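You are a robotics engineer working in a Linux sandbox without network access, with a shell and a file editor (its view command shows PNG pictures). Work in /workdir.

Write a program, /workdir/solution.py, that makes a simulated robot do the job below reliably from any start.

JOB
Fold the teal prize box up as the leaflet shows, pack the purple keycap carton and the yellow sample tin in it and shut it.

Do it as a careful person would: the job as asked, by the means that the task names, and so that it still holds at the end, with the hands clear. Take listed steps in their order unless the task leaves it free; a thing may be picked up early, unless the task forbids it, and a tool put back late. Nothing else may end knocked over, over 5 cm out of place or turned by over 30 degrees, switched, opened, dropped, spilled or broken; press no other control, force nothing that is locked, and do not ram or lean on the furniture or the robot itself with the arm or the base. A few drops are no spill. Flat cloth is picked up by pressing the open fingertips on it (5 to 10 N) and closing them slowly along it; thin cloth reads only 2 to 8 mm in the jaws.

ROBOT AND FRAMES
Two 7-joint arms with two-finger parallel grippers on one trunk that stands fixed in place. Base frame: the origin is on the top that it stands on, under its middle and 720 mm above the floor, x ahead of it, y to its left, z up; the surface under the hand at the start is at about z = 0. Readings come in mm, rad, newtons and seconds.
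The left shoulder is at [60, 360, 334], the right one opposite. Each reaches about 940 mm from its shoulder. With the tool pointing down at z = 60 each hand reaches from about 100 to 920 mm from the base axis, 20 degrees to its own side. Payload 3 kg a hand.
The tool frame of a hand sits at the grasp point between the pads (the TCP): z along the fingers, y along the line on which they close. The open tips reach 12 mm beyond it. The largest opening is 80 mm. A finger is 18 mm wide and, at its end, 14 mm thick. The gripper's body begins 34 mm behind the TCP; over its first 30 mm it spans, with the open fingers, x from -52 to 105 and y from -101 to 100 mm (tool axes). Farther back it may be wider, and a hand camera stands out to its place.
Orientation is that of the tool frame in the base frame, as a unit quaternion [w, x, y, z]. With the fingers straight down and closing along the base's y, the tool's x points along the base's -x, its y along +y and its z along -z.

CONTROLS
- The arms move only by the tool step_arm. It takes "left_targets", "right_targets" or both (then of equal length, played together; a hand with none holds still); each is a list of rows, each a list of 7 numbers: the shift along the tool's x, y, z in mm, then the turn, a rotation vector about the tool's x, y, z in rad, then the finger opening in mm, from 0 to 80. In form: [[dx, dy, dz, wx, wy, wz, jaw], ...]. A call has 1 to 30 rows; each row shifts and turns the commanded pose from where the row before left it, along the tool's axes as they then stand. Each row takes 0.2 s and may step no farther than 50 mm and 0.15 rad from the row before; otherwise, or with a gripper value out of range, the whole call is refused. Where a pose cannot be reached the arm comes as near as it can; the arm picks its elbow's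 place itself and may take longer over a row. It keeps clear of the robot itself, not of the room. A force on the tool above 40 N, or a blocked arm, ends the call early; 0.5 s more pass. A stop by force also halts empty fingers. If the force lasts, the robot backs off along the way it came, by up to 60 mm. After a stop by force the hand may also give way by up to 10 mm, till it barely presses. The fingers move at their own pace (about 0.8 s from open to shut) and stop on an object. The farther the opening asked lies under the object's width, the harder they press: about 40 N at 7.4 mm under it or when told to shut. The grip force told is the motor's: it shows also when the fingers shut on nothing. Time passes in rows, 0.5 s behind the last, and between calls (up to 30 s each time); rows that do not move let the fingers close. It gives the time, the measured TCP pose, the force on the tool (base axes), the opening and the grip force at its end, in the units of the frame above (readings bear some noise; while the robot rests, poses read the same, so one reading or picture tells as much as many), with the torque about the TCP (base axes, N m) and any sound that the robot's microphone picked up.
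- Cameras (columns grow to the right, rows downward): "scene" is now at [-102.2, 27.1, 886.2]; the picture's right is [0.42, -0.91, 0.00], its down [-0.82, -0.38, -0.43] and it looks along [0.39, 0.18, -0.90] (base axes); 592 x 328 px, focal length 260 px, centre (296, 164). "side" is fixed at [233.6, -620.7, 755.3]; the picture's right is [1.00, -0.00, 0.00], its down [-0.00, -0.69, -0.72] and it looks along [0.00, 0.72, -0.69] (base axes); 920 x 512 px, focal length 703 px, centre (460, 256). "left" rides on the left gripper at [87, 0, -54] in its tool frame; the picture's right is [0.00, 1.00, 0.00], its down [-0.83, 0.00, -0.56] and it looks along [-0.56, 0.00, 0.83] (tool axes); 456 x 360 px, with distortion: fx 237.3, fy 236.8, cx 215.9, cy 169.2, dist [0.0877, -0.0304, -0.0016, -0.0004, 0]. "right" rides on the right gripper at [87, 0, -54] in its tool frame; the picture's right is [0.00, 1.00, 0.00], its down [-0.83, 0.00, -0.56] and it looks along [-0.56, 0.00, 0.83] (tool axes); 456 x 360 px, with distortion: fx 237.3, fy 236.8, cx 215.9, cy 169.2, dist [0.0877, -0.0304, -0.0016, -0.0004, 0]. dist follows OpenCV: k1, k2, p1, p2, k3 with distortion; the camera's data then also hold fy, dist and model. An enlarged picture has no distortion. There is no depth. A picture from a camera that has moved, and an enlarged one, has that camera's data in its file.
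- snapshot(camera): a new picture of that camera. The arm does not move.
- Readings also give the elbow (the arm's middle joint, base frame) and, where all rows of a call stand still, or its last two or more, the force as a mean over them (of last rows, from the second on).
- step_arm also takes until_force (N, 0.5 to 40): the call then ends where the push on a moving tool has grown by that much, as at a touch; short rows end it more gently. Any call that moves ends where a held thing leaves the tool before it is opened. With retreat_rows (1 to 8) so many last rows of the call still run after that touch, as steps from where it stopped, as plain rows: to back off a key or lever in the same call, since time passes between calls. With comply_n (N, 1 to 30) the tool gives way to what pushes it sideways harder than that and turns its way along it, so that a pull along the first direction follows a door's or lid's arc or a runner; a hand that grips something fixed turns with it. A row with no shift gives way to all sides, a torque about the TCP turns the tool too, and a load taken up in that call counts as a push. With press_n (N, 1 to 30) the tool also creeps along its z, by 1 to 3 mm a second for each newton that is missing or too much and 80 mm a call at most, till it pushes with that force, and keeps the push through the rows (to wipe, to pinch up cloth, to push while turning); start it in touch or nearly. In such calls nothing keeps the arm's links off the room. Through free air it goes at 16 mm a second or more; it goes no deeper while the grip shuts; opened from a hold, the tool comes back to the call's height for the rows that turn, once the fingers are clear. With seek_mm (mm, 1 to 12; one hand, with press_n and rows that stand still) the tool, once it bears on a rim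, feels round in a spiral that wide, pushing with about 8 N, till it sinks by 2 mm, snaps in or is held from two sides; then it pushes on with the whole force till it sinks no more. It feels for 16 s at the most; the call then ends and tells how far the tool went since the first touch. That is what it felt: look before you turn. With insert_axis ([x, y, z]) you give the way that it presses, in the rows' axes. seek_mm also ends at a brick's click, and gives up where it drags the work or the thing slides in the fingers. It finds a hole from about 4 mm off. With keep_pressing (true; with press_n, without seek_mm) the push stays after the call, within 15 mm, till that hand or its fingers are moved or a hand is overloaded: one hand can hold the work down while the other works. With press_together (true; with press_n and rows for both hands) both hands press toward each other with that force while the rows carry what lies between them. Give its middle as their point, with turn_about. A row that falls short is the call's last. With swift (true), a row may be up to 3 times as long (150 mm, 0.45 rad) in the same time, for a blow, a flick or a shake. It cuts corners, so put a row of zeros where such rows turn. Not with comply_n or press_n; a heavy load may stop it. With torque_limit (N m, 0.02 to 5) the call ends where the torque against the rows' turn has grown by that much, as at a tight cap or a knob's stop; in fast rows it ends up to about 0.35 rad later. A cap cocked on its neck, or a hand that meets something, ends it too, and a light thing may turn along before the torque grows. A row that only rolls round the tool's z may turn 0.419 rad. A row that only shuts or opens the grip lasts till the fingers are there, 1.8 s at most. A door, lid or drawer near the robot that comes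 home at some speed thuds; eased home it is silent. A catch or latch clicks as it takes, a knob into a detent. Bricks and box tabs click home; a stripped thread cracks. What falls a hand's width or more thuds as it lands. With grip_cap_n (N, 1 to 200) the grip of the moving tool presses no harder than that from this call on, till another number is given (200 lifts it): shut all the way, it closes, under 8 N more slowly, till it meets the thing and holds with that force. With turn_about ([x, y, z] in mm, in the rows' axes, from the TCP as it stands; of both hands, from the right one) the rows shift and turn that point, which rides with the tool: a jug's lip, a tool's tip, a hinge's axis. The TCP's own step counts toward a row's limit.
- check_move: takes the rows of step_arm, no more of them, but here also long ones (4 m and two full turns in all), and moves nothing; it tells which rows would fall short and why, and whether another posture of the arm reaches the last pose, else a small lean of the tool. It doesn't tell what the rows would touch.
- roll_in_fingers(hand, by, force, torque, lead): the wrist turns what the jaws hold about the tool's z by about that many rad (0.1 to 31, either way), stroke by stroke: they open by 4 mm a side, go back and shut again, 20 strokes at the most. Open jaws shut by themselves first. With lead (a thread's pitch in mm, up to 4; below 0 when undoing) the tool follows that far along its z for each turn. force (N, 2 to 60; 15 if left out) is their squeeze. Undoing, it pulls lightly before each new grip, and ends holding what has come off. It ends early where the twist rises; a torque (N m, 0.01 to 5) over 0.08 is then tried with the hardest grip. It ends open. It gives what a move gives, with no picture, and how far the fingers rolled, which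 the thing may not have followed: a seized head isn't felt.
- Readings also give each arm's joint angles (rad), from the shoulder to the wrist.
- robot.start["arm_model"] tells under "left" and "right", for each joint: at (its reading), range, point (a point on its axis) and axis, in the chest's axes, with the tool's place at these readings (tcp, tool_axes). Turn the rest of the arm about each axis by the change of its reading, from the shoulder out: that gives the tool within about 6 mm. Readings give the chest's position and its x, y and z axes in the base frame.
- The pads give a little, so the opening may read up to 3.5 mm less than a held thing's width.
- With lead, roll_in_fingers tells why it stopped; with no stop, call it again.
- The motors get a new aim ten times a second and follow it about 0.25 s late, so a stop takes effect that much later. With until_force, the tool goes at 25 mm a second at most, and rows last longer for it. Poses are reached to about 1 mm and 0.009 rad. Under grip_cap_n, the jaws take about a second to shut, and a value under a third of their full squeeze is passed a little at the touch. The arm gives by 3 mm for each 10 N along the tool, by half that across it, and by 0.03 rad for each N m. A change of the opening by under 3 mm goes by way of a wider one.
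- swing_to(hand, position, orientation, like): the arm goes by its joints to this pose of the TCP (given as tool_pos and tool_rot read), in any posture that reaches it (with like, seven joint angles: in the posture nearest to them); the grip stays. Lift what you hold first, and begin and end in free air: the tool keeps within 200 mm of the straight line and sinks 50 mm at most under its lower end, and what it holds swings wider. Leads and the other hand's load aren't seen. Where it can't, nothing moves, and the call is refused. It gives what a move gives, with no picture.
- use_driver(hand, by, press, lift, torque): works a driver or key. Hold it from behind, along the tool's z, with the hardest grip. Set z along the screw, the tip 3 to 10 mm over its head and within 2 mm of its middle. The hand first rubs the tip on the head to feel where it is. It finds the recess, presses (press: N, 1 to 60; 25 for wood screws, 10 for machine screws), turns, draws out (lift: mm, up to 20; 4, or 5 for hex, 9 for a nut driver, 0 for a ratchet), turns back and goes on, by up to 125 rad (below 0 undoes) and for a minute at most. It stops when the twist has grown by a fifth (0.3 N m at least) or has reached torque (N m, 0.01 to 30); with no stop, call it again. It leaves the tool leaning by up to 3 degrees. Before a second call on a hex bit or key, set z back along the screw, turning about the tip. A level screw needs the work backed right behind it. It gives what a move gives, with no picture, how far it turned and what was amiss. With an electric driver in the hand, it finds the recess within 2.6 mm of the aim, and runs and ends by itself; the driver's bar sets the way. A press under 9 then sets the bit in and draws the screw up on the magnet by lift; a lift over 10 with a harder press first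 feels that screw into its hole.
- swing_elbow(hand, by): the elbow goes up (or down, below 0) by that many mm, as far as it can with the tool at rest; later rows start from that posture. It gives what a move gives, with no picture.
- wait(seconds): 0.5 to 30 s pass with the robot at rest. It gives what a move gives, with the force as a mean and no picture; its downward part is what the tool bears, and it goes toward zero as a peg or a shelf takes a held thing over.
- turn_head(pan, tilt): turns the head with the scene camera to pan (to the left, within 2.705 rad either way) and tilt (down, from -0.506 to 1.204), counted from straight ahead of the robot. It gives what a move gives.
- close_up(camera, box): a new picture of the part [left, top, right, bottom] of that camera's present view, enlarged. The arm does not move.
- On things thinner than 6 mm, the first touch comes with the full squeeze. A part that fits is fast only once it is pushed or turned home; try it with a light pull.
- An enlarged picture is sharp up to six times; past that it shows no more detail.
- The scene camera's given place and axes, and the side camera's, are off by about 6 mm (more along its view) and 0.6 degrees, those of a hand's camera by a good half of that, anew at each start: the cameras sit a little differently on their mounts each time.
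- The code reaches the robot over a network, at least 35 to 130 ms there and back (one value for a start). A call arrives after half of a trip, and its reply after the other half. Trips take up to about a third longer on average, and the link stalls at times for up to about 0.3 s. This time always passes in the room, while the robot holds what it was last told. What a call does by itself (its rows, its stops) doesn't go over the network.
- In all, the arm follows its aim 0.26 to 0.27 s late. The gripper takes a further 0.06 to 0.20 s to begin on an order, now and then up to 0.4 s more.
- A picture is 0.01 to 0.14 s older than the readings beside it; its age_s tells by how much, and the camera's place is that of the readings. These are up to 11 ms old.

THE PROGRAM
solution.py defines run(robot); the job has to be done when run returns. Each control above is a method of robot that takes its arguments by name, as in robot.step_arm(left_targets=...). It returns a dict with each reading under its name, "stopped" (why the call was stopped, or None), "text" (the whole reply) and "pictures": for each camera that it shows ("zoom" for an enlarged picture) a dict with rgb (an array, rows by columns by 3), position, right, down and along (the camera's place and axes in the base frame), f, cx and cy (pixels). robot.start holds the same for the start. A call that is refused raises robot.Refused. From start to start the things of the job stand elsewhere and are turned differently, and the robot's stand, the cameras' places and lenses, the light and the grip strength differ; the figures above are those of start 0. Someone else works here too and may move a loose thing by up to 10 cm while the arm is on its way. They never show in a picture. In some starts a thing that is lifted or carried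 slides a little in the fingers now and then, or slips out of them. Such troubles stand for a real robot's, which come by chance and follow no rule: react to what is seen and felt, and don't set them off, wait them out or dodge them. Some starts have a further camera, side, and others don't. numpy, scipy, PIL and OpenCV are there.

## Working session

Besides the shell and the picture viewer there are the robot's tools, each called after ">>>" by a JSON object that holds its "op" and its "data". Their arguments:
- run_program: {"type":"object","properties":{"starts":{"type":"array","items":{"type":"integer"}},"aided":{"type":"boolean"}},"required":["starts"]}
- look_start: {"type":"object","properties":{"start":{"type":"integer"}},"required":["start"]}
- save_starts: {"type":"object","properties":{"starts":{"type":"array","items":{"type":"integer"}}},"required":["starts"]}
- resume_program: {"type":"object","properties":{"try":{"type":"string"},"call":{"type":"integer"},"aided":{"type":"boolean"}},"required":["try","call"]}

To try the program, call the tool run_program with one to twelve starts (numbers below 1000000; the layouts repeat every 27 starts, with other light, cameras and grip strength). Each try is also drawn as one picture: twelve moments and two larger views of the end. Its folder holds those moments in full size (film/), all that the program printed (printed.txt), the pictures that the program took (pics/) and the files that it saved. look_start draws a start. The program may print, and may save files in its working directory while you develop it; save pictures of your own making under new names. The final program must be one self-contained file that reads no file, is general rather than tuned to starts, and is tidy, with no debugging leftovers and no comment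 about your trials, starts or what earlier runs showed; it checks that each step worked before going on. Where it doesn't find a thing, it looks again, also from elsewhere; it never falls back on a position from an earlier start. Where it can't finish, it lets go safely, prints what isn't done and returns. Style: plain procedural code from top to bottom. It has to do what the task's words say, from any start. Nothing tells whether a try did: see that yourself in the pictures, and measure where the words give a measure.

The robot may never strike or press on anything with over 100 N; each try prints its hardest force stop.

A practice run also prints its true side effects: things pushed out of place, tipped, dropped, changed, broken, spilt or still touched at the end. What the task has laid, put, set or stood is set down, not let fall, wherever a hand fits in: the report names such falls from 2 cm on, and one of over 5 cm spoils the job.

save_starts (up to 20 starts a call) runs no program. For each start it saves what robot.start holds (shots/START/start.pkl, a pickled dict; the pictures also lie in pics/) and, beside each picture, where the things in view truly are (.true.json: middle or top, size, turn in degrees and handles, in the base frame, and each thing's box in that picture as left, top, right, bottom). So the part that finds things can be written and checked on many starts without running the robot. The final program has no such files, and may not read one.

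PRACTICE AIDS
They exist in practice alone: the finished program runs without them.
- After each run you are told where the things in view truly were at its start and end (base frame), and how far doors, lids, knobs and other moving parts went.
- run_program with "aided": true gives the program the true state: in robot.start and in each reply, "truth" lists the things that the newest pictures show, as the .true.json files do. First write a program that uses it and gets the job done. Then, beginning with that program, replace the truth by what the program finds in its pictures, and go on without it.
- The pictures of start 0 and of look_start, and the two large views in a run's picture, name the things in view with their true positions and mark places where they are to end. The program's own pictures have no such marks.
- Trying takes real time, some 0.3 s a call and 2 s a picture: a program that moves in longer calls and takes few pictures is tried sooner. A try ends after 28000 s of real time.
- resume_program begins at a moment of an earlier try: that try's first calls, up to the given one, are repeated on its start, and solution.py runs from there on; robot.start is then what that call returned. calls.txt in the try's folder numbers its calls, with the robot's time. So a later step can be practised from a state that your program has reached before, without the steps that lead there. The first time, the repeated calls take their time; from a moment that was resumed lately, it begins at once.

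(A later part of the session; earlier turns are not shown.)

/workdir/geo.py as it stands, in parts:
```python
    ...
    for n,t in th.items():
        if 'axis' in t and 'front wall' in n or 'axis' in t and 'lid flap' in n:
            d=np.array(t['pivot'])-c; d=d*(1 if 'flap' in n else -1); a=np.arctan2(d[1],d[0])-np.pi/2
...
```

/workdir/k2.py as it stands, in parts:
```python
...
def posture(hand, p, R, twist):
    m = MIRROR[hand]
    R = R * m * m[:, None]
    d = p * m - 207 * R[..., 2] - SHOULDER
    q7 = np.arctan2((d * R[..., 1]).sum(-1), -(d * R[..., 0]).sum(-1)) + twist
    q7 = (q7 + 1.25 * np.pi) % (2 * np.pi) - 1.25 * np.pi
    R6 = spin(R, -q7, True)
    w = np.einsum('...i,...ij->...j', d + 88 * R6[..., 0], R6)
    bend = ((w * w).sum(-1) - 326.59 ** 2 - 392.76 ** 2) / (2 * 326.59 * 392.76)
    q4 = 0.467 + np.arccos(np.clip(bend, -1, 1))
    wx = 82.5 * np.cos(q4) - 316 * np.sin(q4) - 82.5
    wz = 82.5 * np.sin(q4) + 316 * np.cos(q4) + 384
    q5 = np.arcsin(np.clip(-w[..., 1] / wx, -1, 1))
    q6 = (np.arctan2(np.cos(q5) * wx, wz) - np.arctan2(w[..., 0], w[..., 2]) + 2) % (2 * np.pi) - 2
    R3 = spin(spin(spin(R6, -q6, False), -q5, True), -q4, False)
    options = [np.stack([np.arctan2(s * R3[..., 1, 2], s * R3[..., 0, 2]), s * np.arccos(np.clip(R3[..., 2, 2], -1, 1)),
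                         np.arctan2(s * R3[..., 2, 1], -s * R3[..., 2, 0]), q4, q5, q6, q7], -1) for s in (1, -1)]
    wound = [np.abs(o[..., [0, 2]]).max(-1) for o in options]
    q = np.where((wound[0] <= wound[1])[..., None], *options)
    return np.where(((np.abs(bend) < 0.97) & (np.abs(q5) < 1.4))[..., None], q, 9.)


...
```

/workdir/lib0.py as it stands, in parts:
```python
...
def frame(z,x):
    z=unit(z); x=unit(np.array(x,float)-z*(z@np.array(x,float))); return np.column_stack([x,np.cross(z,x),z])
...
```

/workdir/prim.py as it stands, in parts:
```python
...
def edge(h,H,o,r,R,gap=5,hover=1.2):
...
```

```bash
cd /workdir; python3 - <<'E'
import pickle,json,numpy as np
for s in range(27):
    d=pickle.load(open(f'shots/{s}/start.pkl','rb'))
    th={}
    for c in ['scene','side','left','right']:
        try:
            for t in json.load(open(f'shots/{s}/pics/000_{c}.true.json'))['things']: th[t['name']]=t
        except Exception as e: pass
    lf=[t for n,t in th.items() if 'leaflet' in n]
    print(s,d['chest position'],list(d['pictures']),[(t['centre'],t['yaw']) for t in lf],[n.split()[0] for n in th if 'box' not in n])
print(lf, d.keys())
E
ls runs/006_start24 runs/006_start24/pics | head -40; cat runs/023_start12/calls.txt | head
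```

```text
0 [0.1, -0.0, 334.0] ['scene', 'right', 'left', 'side'] [] ['purple', 'yellow', 'prizes', 'orange']
1 [0.1, -0.0, 334.0] ['scene', 'right', 'left', 'side'] [([619.0, 151.0, 133.0], -90.0)] ['purple', 'yellow', 'leaflet', 'prizes', 'orange', 'teal']
2 [-0.1, -0.1, 333.9] ['scene', 'right', 'left', 'side'] [] ['purple', 'yellow', 'orange', 'prizes']
3 [-0.1, 0.0, 333.9] ['scene', 'right', 'left', 'side'] [] ['purple', 'yellow', 'orange', 'prizes']
4 [-0.0, 0.0, 334.0] ['scene', 'right', 'left', 'side'] [([593.0, -145.0, 133.0], -89.0)] ['purple', 'yellow', 'leaflet', 'teal', 'orange', 'folded']
5 [0.1, -0.1, 334.0] ['scene', 'right', 'left', 'side'] [([588.0, -118.0, 133.0], -93.0)] ['purple', 'yellow', 'leaflet', 'folded', 'teal']
6 [0.2, -0.0, 334.1] ['scene', 'right', 'left', 'side'] [] ['purple', 'yellow', 'prizes', 'orange']
7 [0.0, -0.0, 334.1] ['scene', 'right', 'left', 'side'] [([538.0, -280.0, 133.0], -95.0)] ['purple', 'yellow', 'leaflet', 'teal', 'folded']
8 [-0.0, 0.0, 334.0] ['scene', 'right', 'left', 'side'] [([581.0, -122.0, 133.0], -85.0)] ['purple', 'yellow', 'leaflet', 'teal', 'folded']
9 [0.1, 0.0, 334.2] ['scene', 'right', 'left', 'side'] [([593.0, -135.0, 133.0], -97.0)] ['purple', 'yellow', 'leaflet', 'folded', 'teal']
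10 [-0.0, -0.0, 334.1] ['scene', 'right', 'left', 'side'] [([617.0, -123.0, 133.0], -86.0)] ['purple', 'yellow', 'leaflet', 'teal', 'orange']
11 [-0.1, 0.1, 333.9] ['scene', 'right', 'left', 'side'] [] ['purple', 'yellow', 'prizes', 'orange']
12 [0.1, -0.0, 334.0] ['scene', 'right', 'left', 'side'] [([648.0, -129.0, 133.0], -90.0)] ['purple', 'yellow', 'leaflet', 'teal', 'folded', 'orange']
13 [0.0, -0.2, 333.8] ['scene', 'right', 'left', 'side'] [([609.0, -193.0, 133.0], -86.0)] ['purple', 'yellow', 'leaflet', 'orange', 'folded']
14 [-0.1, 0.0, 333.9] ['scene', 'right', 'left', 'side'] [([615.0, 3.0, 133.0], -89.0)] ['purple', 'yellow', 'leaflet', 'orange', 'teal', 'folded']
15 [0.1, 0.1, 334.0] ['scene', 'right', 'left', 'side'] [([596.0, -212.0, 133.0], -88.0)] ['purple', 'yellow', 'leaflet', 'folded', 'teal']
16 [-0.0, 0.0, 334.1] ['scene', 'right', 'left', 'side'] [([600.0, -290.0, 133.0], -82.0)] ['purple', 'yellow', 'leaflet', 'orange']
17 [0.1, -0.1, 334.1] ['scene', 'right', 'left', 'side'] [] ['purple', 'yellow', 'orange', 'prizes']
18 [0.1, -0.0, 334.0] ['scene', 'right', 'left', 'side'] [([624.0, 147.0, 133.0], -97.0)] ['purple', 'yellow', 'leaflet', 'prizes', 'orange', 'folded', 'teal']
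19 [0.3, -0.2, 334.1] ['scene', 'right', 'left', 'side'] [] ['purple', 'yellow', 'prizes', 'orange']
20 [-0.0, 0.0, 333.9] ['scene', 'right', 'left', 'side'] [] ['purple', 'yellow', 'prizes']
21 [0.1, -0.1, 334.0] ['scene', 'right', 'left', 'side'] [] ['purple', 'yellow', 'prizes', 'orange']
22 [0.1, -0.1, 333.8] ['scene', 'right', 'left', 'side'] [([616.0, 138.0, 133.0], -96.0)] ['purple', 'yellow', 'leaflet', 'prizes', 'orange', 'teal']
23 [0.1, -0.0, 334.1] ['scene', 'right', 'left', 'side'] [([648.0, 267.0, 133.0], -90.0)] ['purple', 'yellow', 'prizes', 'leaflet', 'orange', 'teal', 'folded']
24 [-0.2, -0.0, 333.9] ['scene', 'right', 'left', 'side'] [([620.0, -65.0, 133.0], -90.0)] ['purple', 'yellow', 'leaflet', 'orange']
25 [0.2, -0.1, 333.8] ['scene', 'right', 'left', 'side'] [([622.0, -111.0, 133.0], -93.0)] ['purple', 'yellow', 'leaflet', 'orange', 'teal']
26 [0.1, -0.0, 334.0] ['scene', 'right', 'left', 'side'] [([627.0, 84.0, 133.0], -96.0)] ['purple', 'yellow', 'leaflet', 'prizes', 'teal', 'orange']
[{'name': 'leaflet', 'centre': [627.0, 84.0, 133.0], 'size': [420.0, 193.0, 265.0], 'yaw': -96.0, 'tilt': 0, 'foot_top_z': [0.0, 265.0], 'box': [-35, 3, 466, 365]}] dict_keys(['stopped', 'text', 't', 'left_tool_pos', 'left_tool_rot', 'left_contact_force', 'left_wrist_torque', 'left_opening', 'left_grip_force', 'left_joint angles', 'left_elbow', 'right_tool_pos', 'right_tool_rot', 'right_contact_force', 'right_wrist_torque', 'right_opening', 'right_grip_force', 'right_joint angles', 'right_elbow', 'chest position', 'chest axes', 'head pan, tilt', 'pictures', 'arm_model'])
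runs/006_start24:
calls.txt
film
film.png
log.txt
pics
printed.txt
solution.py

runs/006_start24/pics:
000_left.json
000_left.png
000_right.json
000_right.png
000_scene.json
000_scene.png
000_side.json
000_side.png
005_left.json
005_left.png
006_zoom.json
006_zoom.png
007_zoom.json
007_zoom.png
009_left.json
009_left.png
010_zoom.json
010_zoom.png
011_zoom.json
011_zoom.png
012_zoom.json
012_zoom.png
013_zoom.json
013_zoom.png
014_scene.json
014_scene.png
015_side.json
015_side.png
1 3.5 s step_arm
2 4.8 s turn_head
3 4.9 s snapshot
4 5.0 s close_up
5 5.2 s close_up
6 5.3 s close_up
7 5.4 s close_up
```

View /workdir/shots/23/pics/000_side.png

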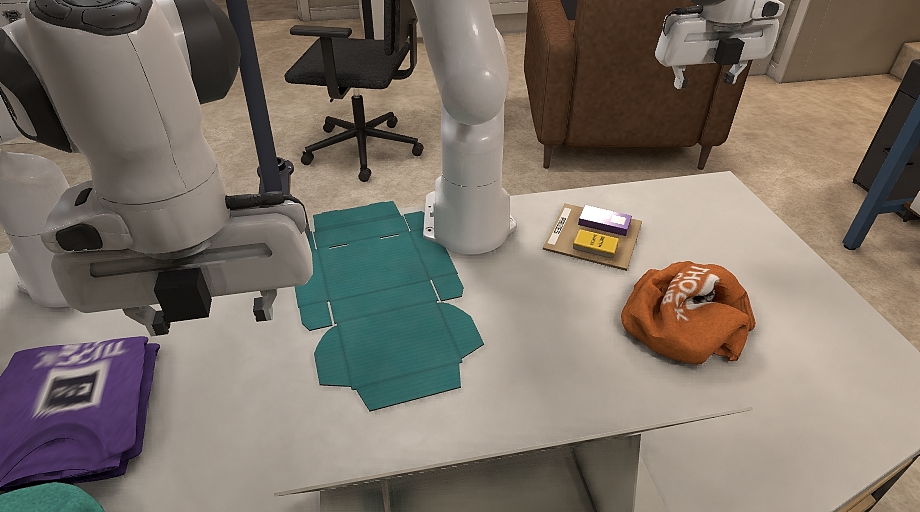

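```bash
mkdir -p /workdir/src; cd /workdir/src
cat > a_kin.py <<'E'
import re

import cv2
import numpy as np
from scipy import ndimage, sparse
from scipy.sparse import csgraph
from scipy.spatial.transform import Rotation

# Lengths are in mm. Folding angles and leans are in degrees, all other angles in radians.

UP = np.array([0., 0., 1.])
HANDS = ('left', 'right')
OTHER = {'left': 'right', 'right': 'left'}
state = {}


class Trouble(Exception):
    """A step did not work."""


def turned(axis, degrees):
    return Rotation.from_rotvec(np.radians(degrees) * np.asarray(axis, float)).as_matrix()


def wrapped(angle):
    return (angle + np.pi) % (2 * np.pi) - np.pi


# ---------------------------------------------------------------- the arms

MIRROR = {'right': np.array([1., 1., 1.]), 'left': np.array([1., -1., 1.])}
SHOULDER = np.array([60., -360., 334.])
LOW = np.array([-2.862, -1.728, -2.862, 0.105, -2.862, -0.576, -3.648])
HIGH = np.array([2.862, 1.728, 2.862, 3.037, 2.862, 3.124, 2.077])
LINKS = np.array([[0, 0, 0], [0, 0, 0], [82.5, 0, 316], [-82.5, 0, 384], [0, 0, 0], [-88, 0, 107], [0, 0, 100.]])
BALLS = [np.array(link, float) for link in (
    [(0, -70, 0, 62), (0, -15, 0, 62)],
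    [(0, 70, 0, 62), (0, 0, 105, 60), (0, 0, 170, 60)],
    [(0, 0, 230, 60), (40, 25, 280, 56), (82, 55, 316, 56)],
    [(0, -55, 0, 56), (-45, -20, 50, 58), (-82, 0, 105, 58)],
    [(0, 0, -220, 57), (0, 35, -165, 48), (0, 70, -110, 40), (0, 82, -58, 40), (0, 80, 0, 50), (0, 30, 0, 50)],
    [(0, -8, 0, 48), (-45, 0, 0, 48), (-86, 0, -36, 47), (-88, 0, 20, 47)],
    [(0, 0, -38, 48), (0, 0, 5, 46), (0, -72, 38, 35), (0, -28, 38, 35), (0, 28, 38, 35), (0, 72, 38, 35),
     (86, 0, 40, 25), (55, 0, 12, 24), (-35, 0, 38, 23), (0, -20, 82, 20), (0, 20, 82, 20), (0, 0, 100, 14)])]
RADII = np.concatenate([link[:, 3] for link in BALLS])
FIRST_FREE, FIRST_WRIST, FIRST_FINGER = 5, 15, 30
TIP = 12.2
PAD = np.array([8.6, 14.5])
BODY = np.array([[[-24, -101, -100], [24, 101, -34]], [[-52, -20, -80], [-24, 20, -44]],
                 [[75, -24, -90], [105, 24, -45]], [[24, -20, -110], [75, 20, -70]]], float)


def spin(R, angle, about_z):
    c, s = np.cos(angle)[..., None], np.sin(angle)[..., None]
    x, y, z = R[..., 0], R[..., 1], R[..., 2]
    return np.stack([c * x + s * y, c * y - s * x, z] if about_z else [c * x - s * z, y, c * z + s * x], -1)


def chain(hand, q):
    """Tool position, tool axes, covering balls and Jacobian at joint angles q."""
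    m = MIRROR[hand]
    R = np.broadcast_to(np.eye(3), q.shape[:-1] + (3, 3))
    p = np.broadcast_to(SHOULDER, q.shape[:-1] + (3,))
    pivots, axes, balls = [], [], []
    for i in range(7):
        pivots.append(p)
        axes.append(R[..., 1 if i % 2 else 2])
        R = spin(R, q[..., i], i % 2 == 0)
        balls.append(p[..., None, :] + BALLS[i][:, :3] @ R.swapaxes(-1, -2))
        p = p + R @ LINKS[i]
    axes = np.stack(axes, -2) * m
    lever = (p[..., None, :] - np.stack(pivots, -2)) * m / 1000
    jacobian = np.concatenate([np.cross(axes, lever), axes], -1).swapaxes(-1, -2) * m[1]
    return p * m, R * m * m[:, None], np.concatenate(balls, -2) * m, jacobian


def posture(hand, p, R, twist):
    """Joint angles for a tool pose; twist swings the forearm out of the plane through the shoulder."""
    m = MIRROR[hand]
    R = R * m * m[:, None]
    d = p * m - 207 * R[..., 2] - SHOULDER
    q7 = np.arctan2((d * R[..., 1]).sum(-1), -(d * R[..., 0]).sum(-1)) + twist
    q7 = wrapped(q7 + np.pi / 4) - np.pi / 4
    R6 = spin(R, -q7, True)
    w = np.einsum('...i,...ij->...j', d + 88 * R6[..., 0], R6)
    bend = ((w * w).sum(-1) - 326.59 ** 2 - 392.76 ** 2) / (2 * 326.59 * 392.76)
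    q4 = 0.467 + np.arccos(np.clip(bend, -1, 1))
    wx = 82.5 * np.cos(q4) - 316 * np.sin(q4) - 82.5
    wz = 82.5 * np.sin(q4) + 316 * np.cos(q4) + 384
    q5 = np.arcsin(np.clip(-w[..., 1] / wx, -1, 1))
    q6 = (np.arctan2(np.cos(q5) * wx, wz) - np.arctan2(w[..., 0], w[..., 2]) + 2) % (2 * np.pi) - 2
    R3 = spin(spin(spin(R6, -q6, False), -q5, True), -q4, False)
    both = [np.stack([np.arctan2(s * R3[..., 1, 2], s * R3[..., 0, 2]), s * np.arccos(np.clip(R3[..., 2, 2], -1, 1)),
                      np.arctan2(s * R3[..., 2, 1], -s * R3[..., 2, 0]), q4, q5, q6, q7], -1) for s in (1, -1)]
    wound = [np.abs(q[..., [0, 2]]).max(-1) for q in both]
    q = np.where((wound[0] <= wound[1])[..., None], *both)
    return np.where(((np.abs(bend) < 0.97) & (np.abs(q5) < 1.4))[..., None], q, 9.)


def slack(q):
    """How far the joints are from their ends, as a rough distance at the tool."""
    return 250 * np.minimum(q - LOW, HIGH - q).min(-1)


def follow(hand, q, p, R):
    """Joint angles that the arm takes when it steps from q to a nearby tool pose."""
    for _ in range(3):
        p0, R0, _, jacobian = chain(hand, q)
        E = R @ R0.swapaxes(-1, -2)
        turn = np.stack([E[..., 2, 1] - E[..., 1, 2], E[..., 0, 2] - E[..., 2, 0], E[..., 1, 0] - E[..., 0, 1]], -1) / 2
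        error = np.concatenate([(p - p0) / 1000, turn], -1)[..., None]
        back = jacobian.swapaxes(-1, -2)
        q = q + (back @ np.linalg.solve(jacobian @ back + 1e-4 * np.eye(6), error))[..., 0]
    return q


def tool(camera_side, lean=(0, 0, 0)):
    """Fingers down, camera toward camera_side, wrist leaning toward lean by its length in degrees."""
    x = np.asarray(camera_side, float)
    return turned(np.cross(UP, lean), 1) @ np.column_stack([x, np.cross(-UP, x), -UP])


def tip_at(point, R, jaw=0., toward=None):
    """Tool position that puts the fingertips' lowest part at point, with their middle or their leading edge."""
    corners = np.array([[x * PAD[0], y * (PAD[1] + jaw / 2), TIP] for x in (-1, 1) for y in (-1, 1)]) @ R.T
    offset = np.append(corners.mean(0)[:2], corners[:, 2].min())
    if toward is not None:
        offset = offset + toward * ((corners - offset) @ toward).max()
    return point - offset
E
cat > b_box.py <<'E'


# ---------------------------------------------------------------- the box
# Box axes: u across, v toward the lid, from the middle of the floor. A pose is x, y and the direction of u.

def whole(half):
    return half + [(-u, v) for u, v in half[::-1]]


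def panel(parent, outward, crease, outline):
    outline = np.array([(u, v, 0.) for u, v in outline])
    outward = np.array([*outward, 0.])
    rim = [np.linspace(a, b, int(np.linalg.norm(b - a) / 14) + 2)[:-1] for a, b in zip(outline, np.roll(outline, -1, 0))]
    along = np.cross(outward, UP)
    middle = ((outline @ along).max() + (outline @ along).min()) / 2
    return {'parent': parent, 'out': outward, 'axis': along, 'hinge': outward * crease + along * middle + 1.5 * UP,
            'reach': (outline @ outward).max() - crease, 'outline': outline + 1.5 * UP,
            'rim': np.concatenate(rim) + 1.5 * UP}


PANELS = {
    'floor': panel(None, (0, 1), 0, whole([(89.5, -76.5), (89.5, 76.5)])),
    'front wall': panel('floor', (0, -1), 76.5, whole([(89, -129.5), (89, -76.5)])),
    'wall top': panel('front wall', (0, -1), 129.5, whole([(86, -136.3), (86, -129.5)])),
    'inner wall': panel('wall top', (0, -1), 136.3, whole([(83, -185), (86, -136.3)])),
    'back wall': panel('floor', (0, 1), 76.5, whole([(89, 76.5), (89, 129.6)])),
    'lid': panel('back wall', (0, 1), 129.6, whole([(85, 129.6), (85, 272.7)])),
    'flap': panel('lid', (0, 1), 272.7, whole([(80, 272.7), (68, 316)]))}
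for sign, word in ((1, 'right'), (-1, 'left')):
    PANELS[word + ' side'] = panel('floor', (sign, 0), 89.5, [
        (sign * u, v) for u, v in ((89.5, -73), (142.5, -73), (142.5, 73), (89.5, 73))])
    PANELS[word + ' wing'] = panel('lid', (sign, 0), 85, [
        (sign * u, v) for u, v in ((85, 135), (100, 143), (117, 161), (128.5, 185), (128.5, 247), (85, 264))])
    for end, place in ((-1, ' front ear'), (1, ' back ear')):
        PANELS[word + place] = panel(word + ' side', (0, end), 73, [
            (sign * u, end * v) for u, v in ((92, 73), (139.5, 73), (139.5, 112), (130, 131.5), (92, 131.5))])


def panel_frames(bends):
    """For each panel, the turn and shift that take it from the flat sheet to its place under these folding angles."""
    frames = {'floor': (np.eye(3), np.zeros(3))}
    for name, part in PANELS.items():
        if part['parent']:
            R, t = frames[part['parent']]
            F = turned(part['axis'], bends.get(name, 0.))
            frames[name] = R @ F, t + R @ (part['hinge'] - F @ part['hinge'])
    return frames


def rim_points(bends, without=()):
    return np.concatenate([PANELS[name]['rim'] @ R.T + t for name, (R, t) in panel_frames(bends).items()
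                           if name not in without])


def pose_axes(pose):
    pose = np.asarray(pose)
    return spin(np.broadcast_to(np.eye(3), pose.shape[:-1] + (3, 3)), pose[..., 2], True)


def placed(pose, points):
    """Points in box axes, put into the base frame for one pose or for many."""
    pose = np.asarray(pose)
    moved = np.reshape(points, (-1, 3)) @ pose_axes(pose).swapaxes(-1, -2) + (pose * [1, 1, 0])[..., None, :]
    return moved.reshape(pose.shape[:-1] + np.shape(points))


def on_box(p, R):
    """A tool pose in box axes, put into the base frame."""
    return placed(state['pose'], p), pose_axes(state['pose']) @ R
E
cat > c_move.py <<'E'


# ---------------------------------------------------------------- moving

def note(reply):
    state['reply'] = reply
    return reply


def reading(hand, name):
    return np.array(state['reply'][hand + '_' + name], float)


def tool_pose(hand):
    return reading(hand, 'tool_pos'), Rotation.from_quat(np.roll(reading(hand, 'tool_rot'), -1)).as_matrix()


def aim(hand):
    return state['aim'][hand]


def stepped(poses, step, turn):
    """Fill in a list of tool poses so that no step is longer than given."""
    path = [poses[0]]
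    for (p0, R0), (p1, R1) in zip(poses, poses[1:]):
        twist = Rotation.from_matrix(R0.T @ R1).as_rotvec()
        count = int(max(np.linalg.norm(p1 - p0) / step, np.linalg.norm(twist) / turn) + 0.999) or 1
        path += [(p0 + (p1 - p0) * k, R0 @ Rotation.from_rotvec(twist * k).as_matrix())
                 for k in np.arange(1, count + 1) / count]
    return path


def move(hand, way, jaw=None, step=40., turn=0.13, **manner):
    """Move through positions or poses (position, axes). Returns True if a touch ended the move; fails on other stops."""
    poses = [aim(hand)]
    for goal in way:
        poses.append(goal if isinstance(goal, tuple) else (goal, poses[-1][1]))
    path = stepped(poses, step, turn)
    if jaw is not None:
        state['jaw'][hand] = float(jaw)
    while len(path) > 1:
        part, path = path[:31], path[30:]
        rows = [[*(R0.T @ (p1 - p0)).tolist(), *Rotation.from_matrix(R0.T @ R1).as_rotvec().tolist(), state['jaw'][hand]]
                for (p0, R0), (p1, R1) in zip(part, part[1:])]
        reply = note(state['robot'].step_arm(**{hand + '_targets': rows}, **manner))
        p, R = part[-1]
        seen = tool_pose(hand)
        if reply['stopped'] or 'out of reach' in reply['text']:
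            row = re.search(r'row (\d+)', str(reply['stopped']))
            touched = bool(row) and 'until_force' in manner and 'line' in reply['stopped']
            state['aim'][hand] = seen
            if not touched:
                trace_move(hand, seen[0], reply)  #D
                raise Trouble('the %s hand was stopped or fell short' % hand)
            (p0, R), (p1, _) = part[int(row.group(1)) - 1:int(row.group(1)) + 1]
            line = (p1 - p0) / max(np.linalg.norm(p1 - p0), 1e-6)
            state['aim'][hand] = p0 + line * ((seen[0] - p0) @ line), R
            trace_move(hand, aim(hand)[0], reply)  #D
            return True
        if 'press_n' in manner:
            p = np.append(p[:2], seen[0][2])
        state['aim'][hand] = p, R
        trace_move(hand, p, reply)  #D
    return False


def stay(hand, rows, **manner):
    move(hand, [aim(hand)[0]] * rows, **manner)


def settle(hand):
    """In free air the hand is where it was told to be; take that up again if the count has drifted."""
    p, R = tool_pose(hand)
    if np.linalg.norm(p - aim(hand)[0]) > 1.6:
        state['aim'][hand] = p, aim(hand)[1]


def lower(hand, p, R, jaw=None):
    """Come down onto a pose from above, slowing down toward the end."""
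    move(hand, [(p + 32 * UP, R), p + 20 * UP], jaw)
    settle(hand)
    move(hand, [p + 10 * UP, p + 3 * UP, p])


def rise(hand, height=None):
    """Lift the hand straight up, gently at first."""
    p = aim(hand)[0]
    top = max(HOVER + 10 if height is None else height, p[2] + 16)
    move(hand, [p + 4 * UP, p + 14 * UP, np.append(p[:2], top)])
    settle(hand)


def swing(hand, q):
    p, R = chain(hand, q)[:2]
    reply = note(state['robot'].swing_to(hand=hand, position=p.tolist(), like=q.tolist(),
                                         orientation=np.roll(Rotation.from_matrix(R).as_quat(), 1).tolist()))
    state['aim'][hand] = p, R
    trace_swing(hand, q, reply)  #D
    if reply['stopped'] or np.linalg.norm(tool_pose(hand)[0] - p) > 6:
        state['aim'][hand] = tool_pose(hand)
        raise Trouble('the %s arm did not get to its place' % hand)
E
cat > d_plan.py <<'E'


# ---------------------------------------------------------------- planning

CELL = 10.
CORNER = np.array([-400., -900., 0.])
SHAPE = (135, 181, 75)
CELLS = CORNER + CELL * np.stack(np.meshgrid(*map(np.arange, SHAPE[:2]), 0, indexing='ij'), -1)[:, :, 0]
HOVER = 105.
TWISTS = np.array([0., 0.35, -0.35, 0.7, -0.7, 1.05, -1.05])
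ROOMY = 22.
HOME = np.array([-0.55, -0.3, 0., 2.2, 0., 1.25, -0.5])


def lookup(field, points):
    index = (points - CORNER)[..., :field.ndim] / CELL
    return ndimage.map_coordinates(field, np.moveaxis(index, -1, 0), order=1, mode='nearest')


def map_room(heights, table):
    """Turn a map of the things' heights and of the table top into distances, with the robot's stand added."""
    z = CELL * np.arange(SHAPE[2])
    x, y = CELLS[..., 0, None], CELLS[..., 1, None]
    pole = np.hypot(x + 0.2 * np.maximum(z - 130, 0), y) < np.where(z <= 130, 56, 36)
    feet = (np.hypot(x - np.clip(x, -20, 60), np.abs(y) - 360) < 78) & (z < 280)
    things = (z < heights[..., None]) & (heights[..., None] > 0)
    state['space'] = (CELL * ndimage.distance_transform_edt(~(things | pole | feet)) - CELL / 2).astype('f4')
    state['stand'] = signed_distance((pole | feet)[..., 0])
    state['ground'] = signed_distance(heights > 0)
    state['table'] = -signed_distance(table)


def signed_distance(inside):
    return CELL * np.where(inside, 0.5 - ndimage.distance_transform_edt(inside), ndimage.distance_transform_edt(~inside) - 0.5)


def ball_gap(a, b, ra=RADII, rb=RADII):
    """Smallest gap between two sets of balls."""
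    square = (a * a).sum(-1)[..., :, None] + (b * b).sum(-1)[..., None, :] - 2 * a @ b.swapaxes(-1, -2)
    return (np.sqrt(np.maximum(square, 0)) - ra[:, None] - rb).min((-1, -2))


def freedom(hand, q):
    """The room that an arm has toward its joints' ends, the things around and itself, and its balls."""
    balls = chain(hand, q)[2]
    around = (lookup(state['space'], balls[..., FIRST_FREE:, :]) - RADII[FIRST_FREE:]).min(-1)
    above = (balls[..., FIRST_FREE:FIRST_WRIST + 6, 2] - RADII[FIRST_FREE:FIRST_WRIST + 6]).min(-1) - 55
    own = ball_gap(balls[..., :FIRST_FREE, :], balls[..., FIRST_WRIST:, :], RADII[:FIRST_FREE], RADII[FIRST_WRIST:])
    return np.min([slack(q), around, above, own], 0), balls


def body_gap(p, R, points):
    """Gap between the gripper's body and points or the table, in the same axes."""
    local = (points - p) @ R
    outside = np.maximum(BODY[:, 0] - local[:, None], local[:, None] - BODY[:, 1]).max(-1).min()
    return min(outside, p[2] + np.minimum(BODY[:, 0] * R[2], BODY[:, 1] * R[2]).sum(-1).min())


def ways(hand, options, poses, keep):
    """For each box pose, the best few postures in which an arm can go through the key poses of one of the options."""
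    p = placed(poses, np.array([[key[0] for key in option['keys']] for option in options]))
    R = pose_axes(poses)[:, None, None] @ np.array([[key[1] for key in option['keys']] for option in options])
    hand_balls = p[..., None, :] + (BALLS[6][:, :3] - LINKS[6]) @ R.swapaxes(-1, -2)
    near = (lookup(state['space'], hand_balls) - BALLS[6][:, 3]).min((-1, -2))
    on_table = lookup(state['table'], placed(poses, np.array([option['spot'] for option in options])))
    which, choice = np.nonzero((near > 0) & (on_table > 25))
    q = posture(hand, p[which, choice][:, None], R[which, choice][:, None], TWISTS[:, None])
    fair = (slack(q).min(-1) > 8) & (np.abs(np.diff(q[..., [4, 5, 6]], axis=-2)).max((-1, -2), initial=0) < 1.2)
    pair, twist = np.nonzero(fair & (np.cumsum(fair, 1) <= (7 if len(poses) < 30 else 3)))
    q, which, choice = q[pair, twist], which[pair], choice[pair]
    room, balls = freedom(hand, q)
    room = room.min(-1)
    liking = np.array([option.get('cost', 0.) for option in options])[choice] + 3 * np.abs(TWISTS[twist])
    order = np.lexsort((liking - np.minimum(room, ROOMY), which))
    best = {}
    for i in order[room[order] > 0]:
        if len(best.setdefault(which[i], [])) < keep:
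            best[which[i]].append(i)
    return {n: {'room': room[i], 'cost': liking[i], 'q': q[i], 'balls': balls[i], 'choice': choice[i]} for n, i in best.items()}


def assignments(step, poses):
    """For each box pose, the best way to share a step between the arms: a score and each role's hand, option and posture."""
    results = [(-99., None)] * len(poses)
    keep = 60 if len(poses) < 30 else 16
    for worker in HANDS:
        working = ways(worker, step['worker'], poses, keep // 2)
        open_poses = sorted(working)
        if not open_poses:
            continue
        holding = ways(OTHER[worker], step['holder'], poses[open_poses], keep)
        for i, held in holding.items():
            n = open_poses[i]
            work = working[n]
            a, b = held['balls'][:, None, :, FIRST_FREE:], work['balls'][None, :, :, FIRST_FREE:]
            gaps = np.minimum(ball_gap(a[:, :, -1:], b, RADII[FIRST_FREE:], RADII[FIRST_FREE:]).min(-1),
                              ball_gap(a[:, :, 0], b[:, :, 0], RADII[FIRST_FREE:], RADII[FIRST_FREE:]))
            room = np.minimum(np.minimum(held['room'][:, None], work['room']), gaps)
            score = np.where(room > 2, np.minimum(room, ROOMY) - 0.5 * (held['cost'][:, None] + work['cost']), -99)
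            h, w = np.unravel_index(score.argmax(), score.shape)
            if score[h, w] > results[n][0]:
                results[n] = score[h, w], {
                    'room': room[h, w],
                    'holder': dict(step['holder'][held['choice'][h]], hand=OTHER[worker], q=held['q'][h]),
                    'worker': dict(step['worker'][work['choice'][w]], hand=worker, q=work['q'][w])}
    return results


def joints(hand):
    return reading(hand, 'joint angles')


def travel(hand, goal):
    """Take an arm by its joints to a posture, clear of the things, the box and the other arm."""
    start = joints(hand)
    if np.abs(goal - start).max() < 0.02:
        return
    other = chain(OTHER[hand], joints(OTHER[hand]))[2]
    box = rim_points(state['bends'])
    box = placed(state['pose'], box[box[:, 2] > 70][::2]) if (box[:, 2] > 70).any() else None
    random = np.random.default_rng(len(state['reply']['text']))
    share = np.linspace(0, 1, 15)[:, None]

    def room_along(routes):
        q = routes[:, :-1, None] + share * np.diff(routes, axis=1)[:, :, None]
        room, balls = freedom(hand, q)
        room = np.min([room, ball_gap(balls, other), (balls[..., 2] - RADII).min(-1) - 62], 0)
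        if box is not None:
            room = np.minimum(room, ball_gap(balls, box, RADII, np.full(len(box), 8.)))
        room = room.reshape(len(routes), -1)
        done = np.cumsum(np.abs(np.diff(q.reshape(len(routes), -1, 7), axis=1, prepend=q[:, 0, :1])).max(-1), 1)
        wanted = np.minimum(np.minimum(room[:, :1] - 3 + 60 * done, room[:, -1:] - 3 + 60 * (done[:, -1:] - done)), 25)
        return (room - wanted).min(1), done[:, -1]

    routes = np.array([[start, goal]])
    for attempt in range(9):
        spare, length = room_along(routes)
        if spare.max() > -2 * attempt:
            route = routes[np.where(spare > -2 * attempt, length, np.inf).argmin()]
            break
        lifted = [follow(hand, q, chain(hand, q)[0] + UP * random.uniform(0, 130, (90, 1)), chain(hand, q)[1])
                  for q in (np.tile(start, (90, 1)), np.tile(goal, (90, 1)))]
        pull = random.uniform(0, 1, (90, 1)) * min(attempt, 1)
        middle = (1 - pull) * (lifted[0] + lifted[1]) / 2 + pull * HOME + random.normal(0, 0.12 * attempt, (90, 7))
        routes = np.stack([np.tile(start, (90, 1)), lifted[0], middle, lifted[1], np.tile(goal, (90, 1))], 1)
    else:
        raise Trouble('the %s arm has no free way' % hand)
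    for q0, q1 in zip(route, route[1:]):
        for q in np.linspace(q0, q1, int(np.abs(q1 - q0).max() / 1.3) + 2)[1:]:
            swing(hand, q)


def park(*hands):
    for hand in hands:
        travel(hand, HOME)


def hover_posture(role):
    """The posture over a role's work from which the arm comes down into the planned one."""
    q = role['q'][len(role['q']) // 2]
    for p, R in stepped([chain(role['hand'], q)[:2], on_box(*role['keys'][0])], 50, 0.2)[1:]:
        q = follow(role['hand'], q, p, R)
    return q if slack(q) > 5 else role['q'][0]
E
cat > dbg.py <<'E'


# ---- debugging layer
import time
np.set_printoptions(precision=1, suppress=True, linewidth=200)
LOG = open('log.txt', 'w')
FULL = open('full.txt', 'w')
TRUE = {}
def log(*a): print(*a, file=LOG, flush=True)
_note = note
def note(reply):
    print(reply['text'], '\n', file=FULL, flush=True)
    for t in reply.get('truth') or []: TRUE[t['name'].replace('teal prize box', '').strip()] = t
    return _note(reply) if 'left_tool_pos' in reply else reply
def true_bends():
    return {n: t['now'] for n, t in TRUE.items() if 'now' in t}
def true_pose():
    b = TRUE['']; return np.array([b['centre'][0], b['centre'][1], np.radians(b['yaw'])])
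def angles():
    if '' not in TRUE: return ''
    return ' '.join(f"{''.join(w[0] for w in n.split()).upper()}={a:.0f}" for n, a in sorted(true_bends().items()) if abs(a) > 0.4) + ' @' + str([TRUE[''].get(k) for k in ('centre', 'yaw', 'tilt')]).replace('.0', '')
def trace_move(hand, p, reply):
    B = pose_axes(state.get('pose', np.zeros(3))).T; m = tool_pose(hand)[0]; c = state.get('pose', np.zeros(3)) * [1, 1, 0]
    extra = [l[:130] for l in reply['text'].split('\n') if l and not l.startswith(('left_', 'right_', 'chest', 'head', 't:', 'stopped', 'stops so', 'left joints', 'right joints')) and 'changed by as' not in l]
    stop = 'STOP ' + str(reply['stopped'])[11:70] if reply['stopped'] else ''
    log(f"  t{reply['t']:.0f} {hand[0]}", B @ (m - c), 'e', B @ (m - p), 'F', B @ reading(hand, 'contact_force'), 'j', reply[hand + '_opening'], stop, extra or '')
def trace_swing(hand, q, reply):
    d = np.abs(joints(hand) - q).max()
    log(f"  t{reply['t']:.0f} {hand[0]} swing dq {d:.2f} e", tool_pose(hand)[0] - aim(hand)[0], reply['stopped'] or '')
def ang(text=''): log('    >', text, angles())
def proj(p, X):
    d = np.array(X, float) - p['position']; z = d @ p['along']
    return p['cx'] + p['f'] * (d @ p['right']) / z, p['cy'] + p['f'] * (d @ p['down']) / z
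def peek(cam, point, w=60):
    if cam not in state.setdefault('cams', {}): state['cams'][cam] = note(state['robot'].snapshot(camera=cam))['pictures'][cam]
    u, v = proj(state['cams'][cam], placed(state['pose'], np.array(point, float)))
    H, W = {'side': (512, 920), 'scene': (328, 592)}[cam]
    u = np.clip(u, w, W - w); v = np.clip(v, w * .556, H - w * .556)
    note(state['robot'].close_up(camera=cam, box=[float(b) for b in (u - w, v - w * .555, u + w, v + w * .555)]))
E
cat > truth_room.py <<'E'


def true_room(things, family):
    heights = np.zeros(SHAPE[:2]); x, y = CELLS[..., 0], CELLS[..., 1]
    def local(c, yaw):
        a = np.radians(yaw); return (x - c[0]) * np.cos(a) + (y - c[1]) * np.sin(a), -(x - c[0]) * np.sin(a) + (y - c[1]) * np.cos(a)
    def rect(c, yaw, size, h):
        u, v = local(c, yaw); np.maximum(heights, h * ((abs(u) < size[0] / 2 + 3) & (abs(v) < size[1] / 2 + 3)), out=heights)
    def blob(c, r, h):
        np.maximum(heights, h * np.sqrt(np.clip(1 - (np.hypot(x - c[0], y - c[1]) / r) ** 4, 0, 1)), out=heights)
    def leaflet(c, yaw):
        u, v = local(c, yaw); np.maximum(heights, np.clip((v + 102) * 2.7, 0, 270) * ((abs(u) < 215) & (v < 100)), out=heights)
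    for n in ('purple keycap carton', 'yellow sample tin'):
        if n in things and things[n]['centre'][2] > 13.5: rect(things[n]['centre'], things[n]['yaw'], things[n]['size'], 25)
    if 'prizes board' in things: rect(things['prizes board']['centre'], things['prizes board']['yaw'], (160, 160), 8)
    elif 'yellow sample tin' in things: rect((np.array(things['purple keycap carton']['centre']) + things['yellow sample tin']['centre']) / 2, things['yellow sample tin']['yaw'], (160, 160), 8)
    if family == 'B':
        blob(things['orange t-shirt']['centre'] if 'orange t-shirt' in things else (361, -240), 120, 95)
        leaflet((-10, -228), 135); table = (x + y < 721) & (x - y < 1150)
    else:
        leaflet(things['leaflet']['centre'], things['leaflet']['yaw'])
        d = 0 if family == 'A' else 330
        blob((358, 350 + d), 122, 95); blob((590, -640 + d), 125, 90); rect((320 if family == 'A' else 350, -620 + d), 0, (244, 220), 22)
        table = (x > -100) & (x < 720) & (y < 650 + d) & (y > -900)
    return heights, table
FAMILY = {s: 'A' for s in (4, 5, 7, 8, 9, 10, 12, 13, 14, 15, 16, 24, 25)} | {s: 'C' for s in (1, 18, 22, 23, 26)} | {s: 'B' for s in (0, 2, 3, 6, 11, 17, 19, 20, 21)}
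E
cd ..; python3 - <<'E'
import json
for s in (4,23,0):
    th={}
    for c in ['scene','side','left','right']:
        for t in json.load(open(f'shots/{s}/pics/000_{c}.true.json'))['things']: th[t['name']]=t
    for n,t in th.items():
        if 'shirt' in n: print(s,{k:v for k,v in t.items() if k!='box'})
    if s==23:
        for n,t in th.items():
            if 'now' in t: print(n,t['centre'],t.get('handles'),t['shut_open'])
        print(th['teal prize box'])
E
```

```text
4 {'name': 'teal t-shirt', 'centre': [556.0, -639.0, 28.0], 'corners': [[557.0, -743.0, 23.0], [673.0, -668.0, 12.0], [541.0, -517.0, 16.0], [449.0, -595.0, 19.0]], 'top_z': 94.0}
4 {'name': 'orange t-shirt', 'centre': [308.0, 318.0, 28.0], 'corners': [[323.0, 196.0, 16.0], [415.0, 275.0, 19.0], [307.0, 422.0, 23.0], [191.0, 348.0, 12.0]], 'top_z': 94.0}
4 {'name': 'folded purple t-shirt', 'centre': [314.0, -626.0, 10.0], 'size': [215.0, 244.0, 21.0], 'yaw': -91.0, 'tilt': 0, 'foot_top_z': [0.0, 21.0]}
23 {'name': 'orange t-shirt', 'centre': [358.0, 668.0, 28.0], 'corners': [[373.0, 546.0, 16.0], [465.0, 625.0, 19.0], [357.0, 772.0, 23.0], [241.0, 698.0, 12.0]], 'top_z': 94.0}
23 {'name': 'teal t-shirt', 'centre': [606.0, -289.0, 28.0], 'corners': [[607.0, -393.0, 23.0], [723.0, -318.0, 12.0], [591.0, -167.0, 16.0], [499.0, -245.0, 19.0]], 'top_z': 94.0}
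23 {'name': 'folded purple t-shirt', 'centre': [364.0, -276.0, 10.0], 'size': [215.0, 244.0, 21.0], 'yaw': -91.0, 'tilt': 0, 'foot_top_z': [0.0, 21.0]}
teal prize box right lid wing [336.0, 80.0, 2.0] [[350.0, 64.0, 2.0]] [90.0, 0.0]
teal prize box lid flap [413.0, 195.0, 2.0] [[428.0, 196.0, 2.0]] [90.0, 0.0]
teal prize box lid [321.0, 184.0, 2.0] None [90.0, 0.0]
teal prize box right back ear [236.0, 57.0, 2.0] [[258.0, 64.0, 2.0]] [90.0, 0.0]
{'name': 'teal prize box', 'centre': [121.0, 161.0, 2.0], 'size': [179.0, 153.0, 3.0], 'yaw': -83.0, 'tilt': 0, 'foot_top_z': [0.0, 3.0]}
0 {'name': 'orange t-shirt', 'centre': [361.0, -231.0, 28.0], 'corners': [[264.0, -155.0, 16.0], [254.0, -276.0, 19.0], [435.0, -304.0, 23.0], [465.0, -169.0, 12.0]], 'top_z': 94.0}
```

```bash
cd /workdir/src
sed -i "s/'flap': panel/'lid flap': panel/; s/word + ' wing'/word + ' lid wing'/" b_box.py
python3 - <<'E'
s=open('truth_room.py').read()
s=s.replace("""        d = 0 if family == 'A' else 330
        blob((358, 350 + d), 122, 95); blob((590, -640 + d), 125, 90); rect((320 if family == 'A' else 350, -620 + d), 0, (244, 220), 22)
        table = (x > -100) & (x < 720) & (y < 650 + d) & (y > -900)""","""        e, d = (0, 0) if family == 'A' else (50, 350)
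        blob((308 + e, 318 + d), 122, 95); blob((556 + e, -639 + d), 125, 95); rect((314 + e, -626 + d), 0, (244, 220), 22)
        table = (x > -110 + e) & (x < 700 + e) & (y < 650 + d) & (y > -900)""")
open('truth_room.py','w').write(s)
E
cat > e_steps.py <<'E'


# ---------------------------------------------------------------- what each step asks of the two hands

U, V = np.eye(3)[:2]
HOLD_JAW = 76.
LEAN = 20.


def hovering(p, R):
    return np.append(p[:2], max(HOVER, p[2] + 45)), R


def holder_options(spots, away, bends, facings, leans=(0, 15, 28, 42)):
    """Ways to press the card onto the table with open fingertips, leaning away from the other hand."""
    walls = rim_points(bends)
    options = []
    for spot in spots:
        for facing in facings:
            for lean in leans:
                R = tool(facing, away * lean)
                p = tip_at(spot + 3 * UP, R, HOLD_JAW)
                if abs(R[2, 1]) < 0.01 and body_gap(p, R, walls) > 2:
                    options.append({'keys': [hovering(p, R), (p, R)], 'spot': spot, 'cost': lean / 6})
    return options


def against(part, angle, R, lap):
    """Tool position that puts the closed fingertips behind a panel that stands at this angle, lap below its edge."""
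    out = part['out']
    lean = np.degrees(np.arcsin(-R[:, 2] @ out))
    ray, back = (turned(part['axis'], angle) @ d for d in (out, -UP))
    edge = part['hinge'] + part['reach'] * ray + 1.5 * back
    corner = edge + lap * (R[:, 2] if angle < 90 - lean else -ray)
    corner = corner + back * max(0, 2 * PAD[0] * np.sin(np.radians(angle + lean - 180)))
    return corner - TIP * R[:, 2] + PAD[0] * np.cross(part['axis'], R[:, 2])


def flat_step(name, peak, bends):
    """Lift a flat panel by its edge and push it over."""
    part = PANELS[name]
    out, side = part['out'], part['axis']
    middle = part['hinge'] * [1, 1, 0] + (16 * V if 'wing' in name else 0)
    part = dict(part, hinge=middle + 1.5 * UP, reach=108.5 if name == 'front wall' else part['reach'])
    depth = middle @ out - (PANELS[part['parent']]['outline'] @ out).min()
    spots = [middle - out * d for d in (depth - 13, depth - 36, depth - 60)]
    workers = []
    for facing in (out, -out):
        upright, leaning = tool(facing), tool(facing, out * LEAN)
        p = tip_at(middle + out * (part['reach'] + 6), upright, toward=-out)
        keys = [hovering(p, upright), (p, upright), (against(part, 25, leaning, 10), leaning),
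                (against(part, peak, leaning, 15), leaning)]
        workers.append({'keys': keys, 'spot': p * [1, 1, 0], 'facing': facing, 'part': part, 'peak': peak})
    return {'holder': holder_options(spots, -out, bends, (out, -out)), 'worker': workers}


def far_holders(bends, toward):
    """Ways to hold the sheet by its lid end (toward 1) or its front end (toward -1)."""
    options = []
    for v in ((150, 200, 250) if toward > 0 else (-150, -172)):
        options += holder_options([v * V], toward * V, bends, (V, -V), (0, 15, 30))
        for sign in (1, -1):
            for u in (0, 55) if toward > 0 else ():
                options += holder_options([max(v, 185) * V + sign * u * U], sign * U, bends, (U, -U), (0, 25))
    return options


def ear_step(name, bends):
    part = PANELS[name]
    sign, end = np.sign(part['hinge'][0]), np.sign(part['hinge'][1])
    corner = np.array([sign * 95., end * 73., 24.])
    workers = []
    for yaw in range(0, 360, 45):
        R = tool(turned(UP, yaw) @ U)
        keys = [(tip_at(corner + offset, R), R) for offset in ((sign * 30, end * 38, 0), (-sign * 42, -end * 32, 0))]
        workers.append({'keys': [hovering(*keys[0]), *keys, hovering(*keys[1])], 'spot': np.zeros(3),
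                        'corner': corner, 'sign': sign, 'end': end, 'cost': 2. * (yaw % 90 > 0)})
    return {'holder': far_holders(bends, -end), 'worker': workers}


def front_step(bends):
    workers = []
    for facing in (U, -U):
        R = tool(facing)
        keys = [(tip_at(np.array([0., v, z]), R), R) for v, z in ((-215, 8), (-120, 80), (-71, 18))]
        workers.append({'keys': [hovering(*keys[0]), *keys, hovering(*keys[2])], 'spot': np.zeros(3)})
    return {'holder': far_holders(bends, 1), 'worker': workers}


# ---------------------------------------------------------------- where the box can go

GRID = [np.arange(40., 561, 25), np.arange(-450., 501, 25), np.radians(np.arange(-180., 180, 10))]
POSES = np.stack(np.meshgrid(*GRID, indexing='ij'), -1)


def box_room(poses, bends):
    """Gap between the box and the things around, the robot's stand and the table's edge."""
    rim = rim_points(bends)[::2]
    points = placed(poses, rim)
    things = lookup(state['ground'], points).min(-1)
    stand = (lookup(state['stand'], points) + np.where(rim[:, 2] < 3, 300, 0)).min(-1)
    support = lookup(state['table'], placed(poses, PANELS['floor']['outline'] * 0.6 + 25 * V)).min(-1)
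    return np.min([things, stand, support], 0)


def pose_graph(bends):
    """Effort of sliding the box from its pose to each pose of the grid, and the way back from each."""
    room = box_room(POSES, bends)
    price = 1 + np.clip(20 - room, 0, None) ** 2 / 40
    index = np.arange(room.size).reshape(room.shape)
    links = []
    for shift in np.argwhere(np.ones((3, 3, 3)))[14:] - 1:
        target = np.roll(index, -shift, (0, 1, 2))
        inside = (np.abs(POSES.reshape(-1, 3)[target] - POSES)[..., :2].max(-1) < 30) & (room > -12) & (room.flat[target] > -12)
        length = np.linalg.norm(shift * [25, 25, 35])
        links.append((length * (price + price.flat[target])[inside] / 2, index[inside], target[inside]))
    apart = pose_distance(POSES, state['pose'])
    near = apart < 48
    links.append((apart[near] * price[near] + 1e-3, np.full(near.sum(), room.size), index[near]))
    weight, a, b = map(np.concatenate, zip(*links))
    graph = sparse.csr_matrix((weight, (a, b)), shape=(room.size + 1,) * 2)
    effort, before = csgraph.dijkstra(graph, directed=False, indices=room.size, return_predecessors=True)
    return effort[:-1], before[:-1], room.ravel()


def pose_distance(a, b):
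    return np.sqrt(((a - b)[..., :2] ** 2).sum(-1) + (200 * wrapped((a - b)[..., 2])) ** 2)
E
cd ..; cat > feas.py <<'E'
import sys,json,time
exec(''.join(open('src/'+f).read() for f in ['a_kin.py','b_box.py','c_move.py','d_plan.py','e_steps.py','truth_room.py']))
np.set_printoptions(precision=1,suppress=True,linewidth=200)
def load(s):
    th={}
    for c in ['scene','side','left','right']:
        for t in json.load(open(f'shots/{s}/pics/000_{c}.true.json'))['things']: th[t['name']]=t
    map_room(*true_room(th,FAMILY[s])); b=th['teal prize box']
    state['pose']=np.array([*b['centre'][:2],np.radians(b['yaw'])]); return th
def steps():
    b={}; out=[]
    def add(n,st): out.append((n,st,dict(b)))
    add('fw',flat_step('front wall',50,b))
    add('Rs',flat_step('right side',132,b)); add('Ls',flat_step('left side',132,b))
    add('Rw0',flat_step('right lid wing',170,b)); add('Lw0',flat_step('left lid wing',170,b)); add('fl0',flat_step('lid flap',170,b))
    b['front wall']=20; b['right side']=76; add('Ls2',flat_step('left side',132,b)); b['left side']=76
    for n in ('right front ear','left front ear','right back ear','left back ear'): add(n[0]+n.split()[1][0]+'e',ear_step(n,b)); b[n]=85
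    add('front',front_step(b)); b.update({n:90 for n in PANELS if any(w in n for w in('side','ear','front wall','top','inner'))})
    add('Rw',flat_step('right lid wing',170,b)); b['right lid wing']=100; add('Lw',flat_step('left lid wing',170,b)); b['left lid wing']=100
    add('fl',flat_step('lid flap',170,b))
    return out
if __name__=='__main__':
  ST=steps(); print([(n,len(s['holder']),len(s['worker'])) for n,s,b in ST])
  for s in map(int,sys.argv[1:]):
    t=time.time(); load(s); print('start',s,state['pose'],'room %.1fs'%(time.time()-t))
    for n,st,b in ST:
        t=time.time(); here=assignments(st,state['pose'][None])[0]; t1=time.time()
        eff,bef,room=pose_graph(b); t2=time.time()
        I=np.nonzero((room>8)&np.isfinite(eff))[0]; P=POSES.reshape(-1,3)
        J=np.random.default_rng(0).permutation(I)[:400]
        res=assignments(st,P[J]); sc=np.array([r[0] for r in res]); rm=np.array([r[1]['room'] if r[1] else -9 for r in res])
        k=np.argmax(sc-eff[J]/60) if len(J) else 0
        print(f'  {n:6} here {here[0]:4.0f} free {len(I):5} ok {(rm>2).mean():.2f} good {(rm>14).mean():.2f} best {sc[k]:4.0f} room {rm[k]:3.0f} eff {eff[J][k]:4.0f}',P[J][k]*[1,1,57.3],'t %.1f %.1f %.1f'%(t1-t,t2-t1,time.time()-t2))
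E
python3 feas.py 23 7 0
```

```text
[('fw', 21, 2), ('Rs', 21, 2), ('Ls', 21, 2), ('Rw0', 21, 2), ('Lw0', 21, 2), ('fl0', 21, 2), ('Ls2', 8, 2), ('rfe', 58, 8), ('lfe', 58, 8), ('rbe', 12, 8), ('lbe', 12, 8), ('front', 66, 2), ('Rw', 21, 2), ('Lw', 14, 2), ('fl', 20, 2)]
start 23 [121.  161.   -1.4] room 2.0sTraceback (most recent call last):
  File "/workdir/feas.py", line 27, in <module>
    t=time.time(); here=assignments(st,state['pose'][None])[0]; t1=time.time()
                        ~~~~~~~~~~~^^^^^^^^^^^^^^^^^^^^^^^^
  File "<string>", line 386, in assignments
  File "<string>", line 366, in ways
  File "<string>", line 84, in posture
  File "<string>", line 56, in spin
    raise ValueError('all input arrays must have the same shape')
ValueError: all input arrays must have the same shape
```

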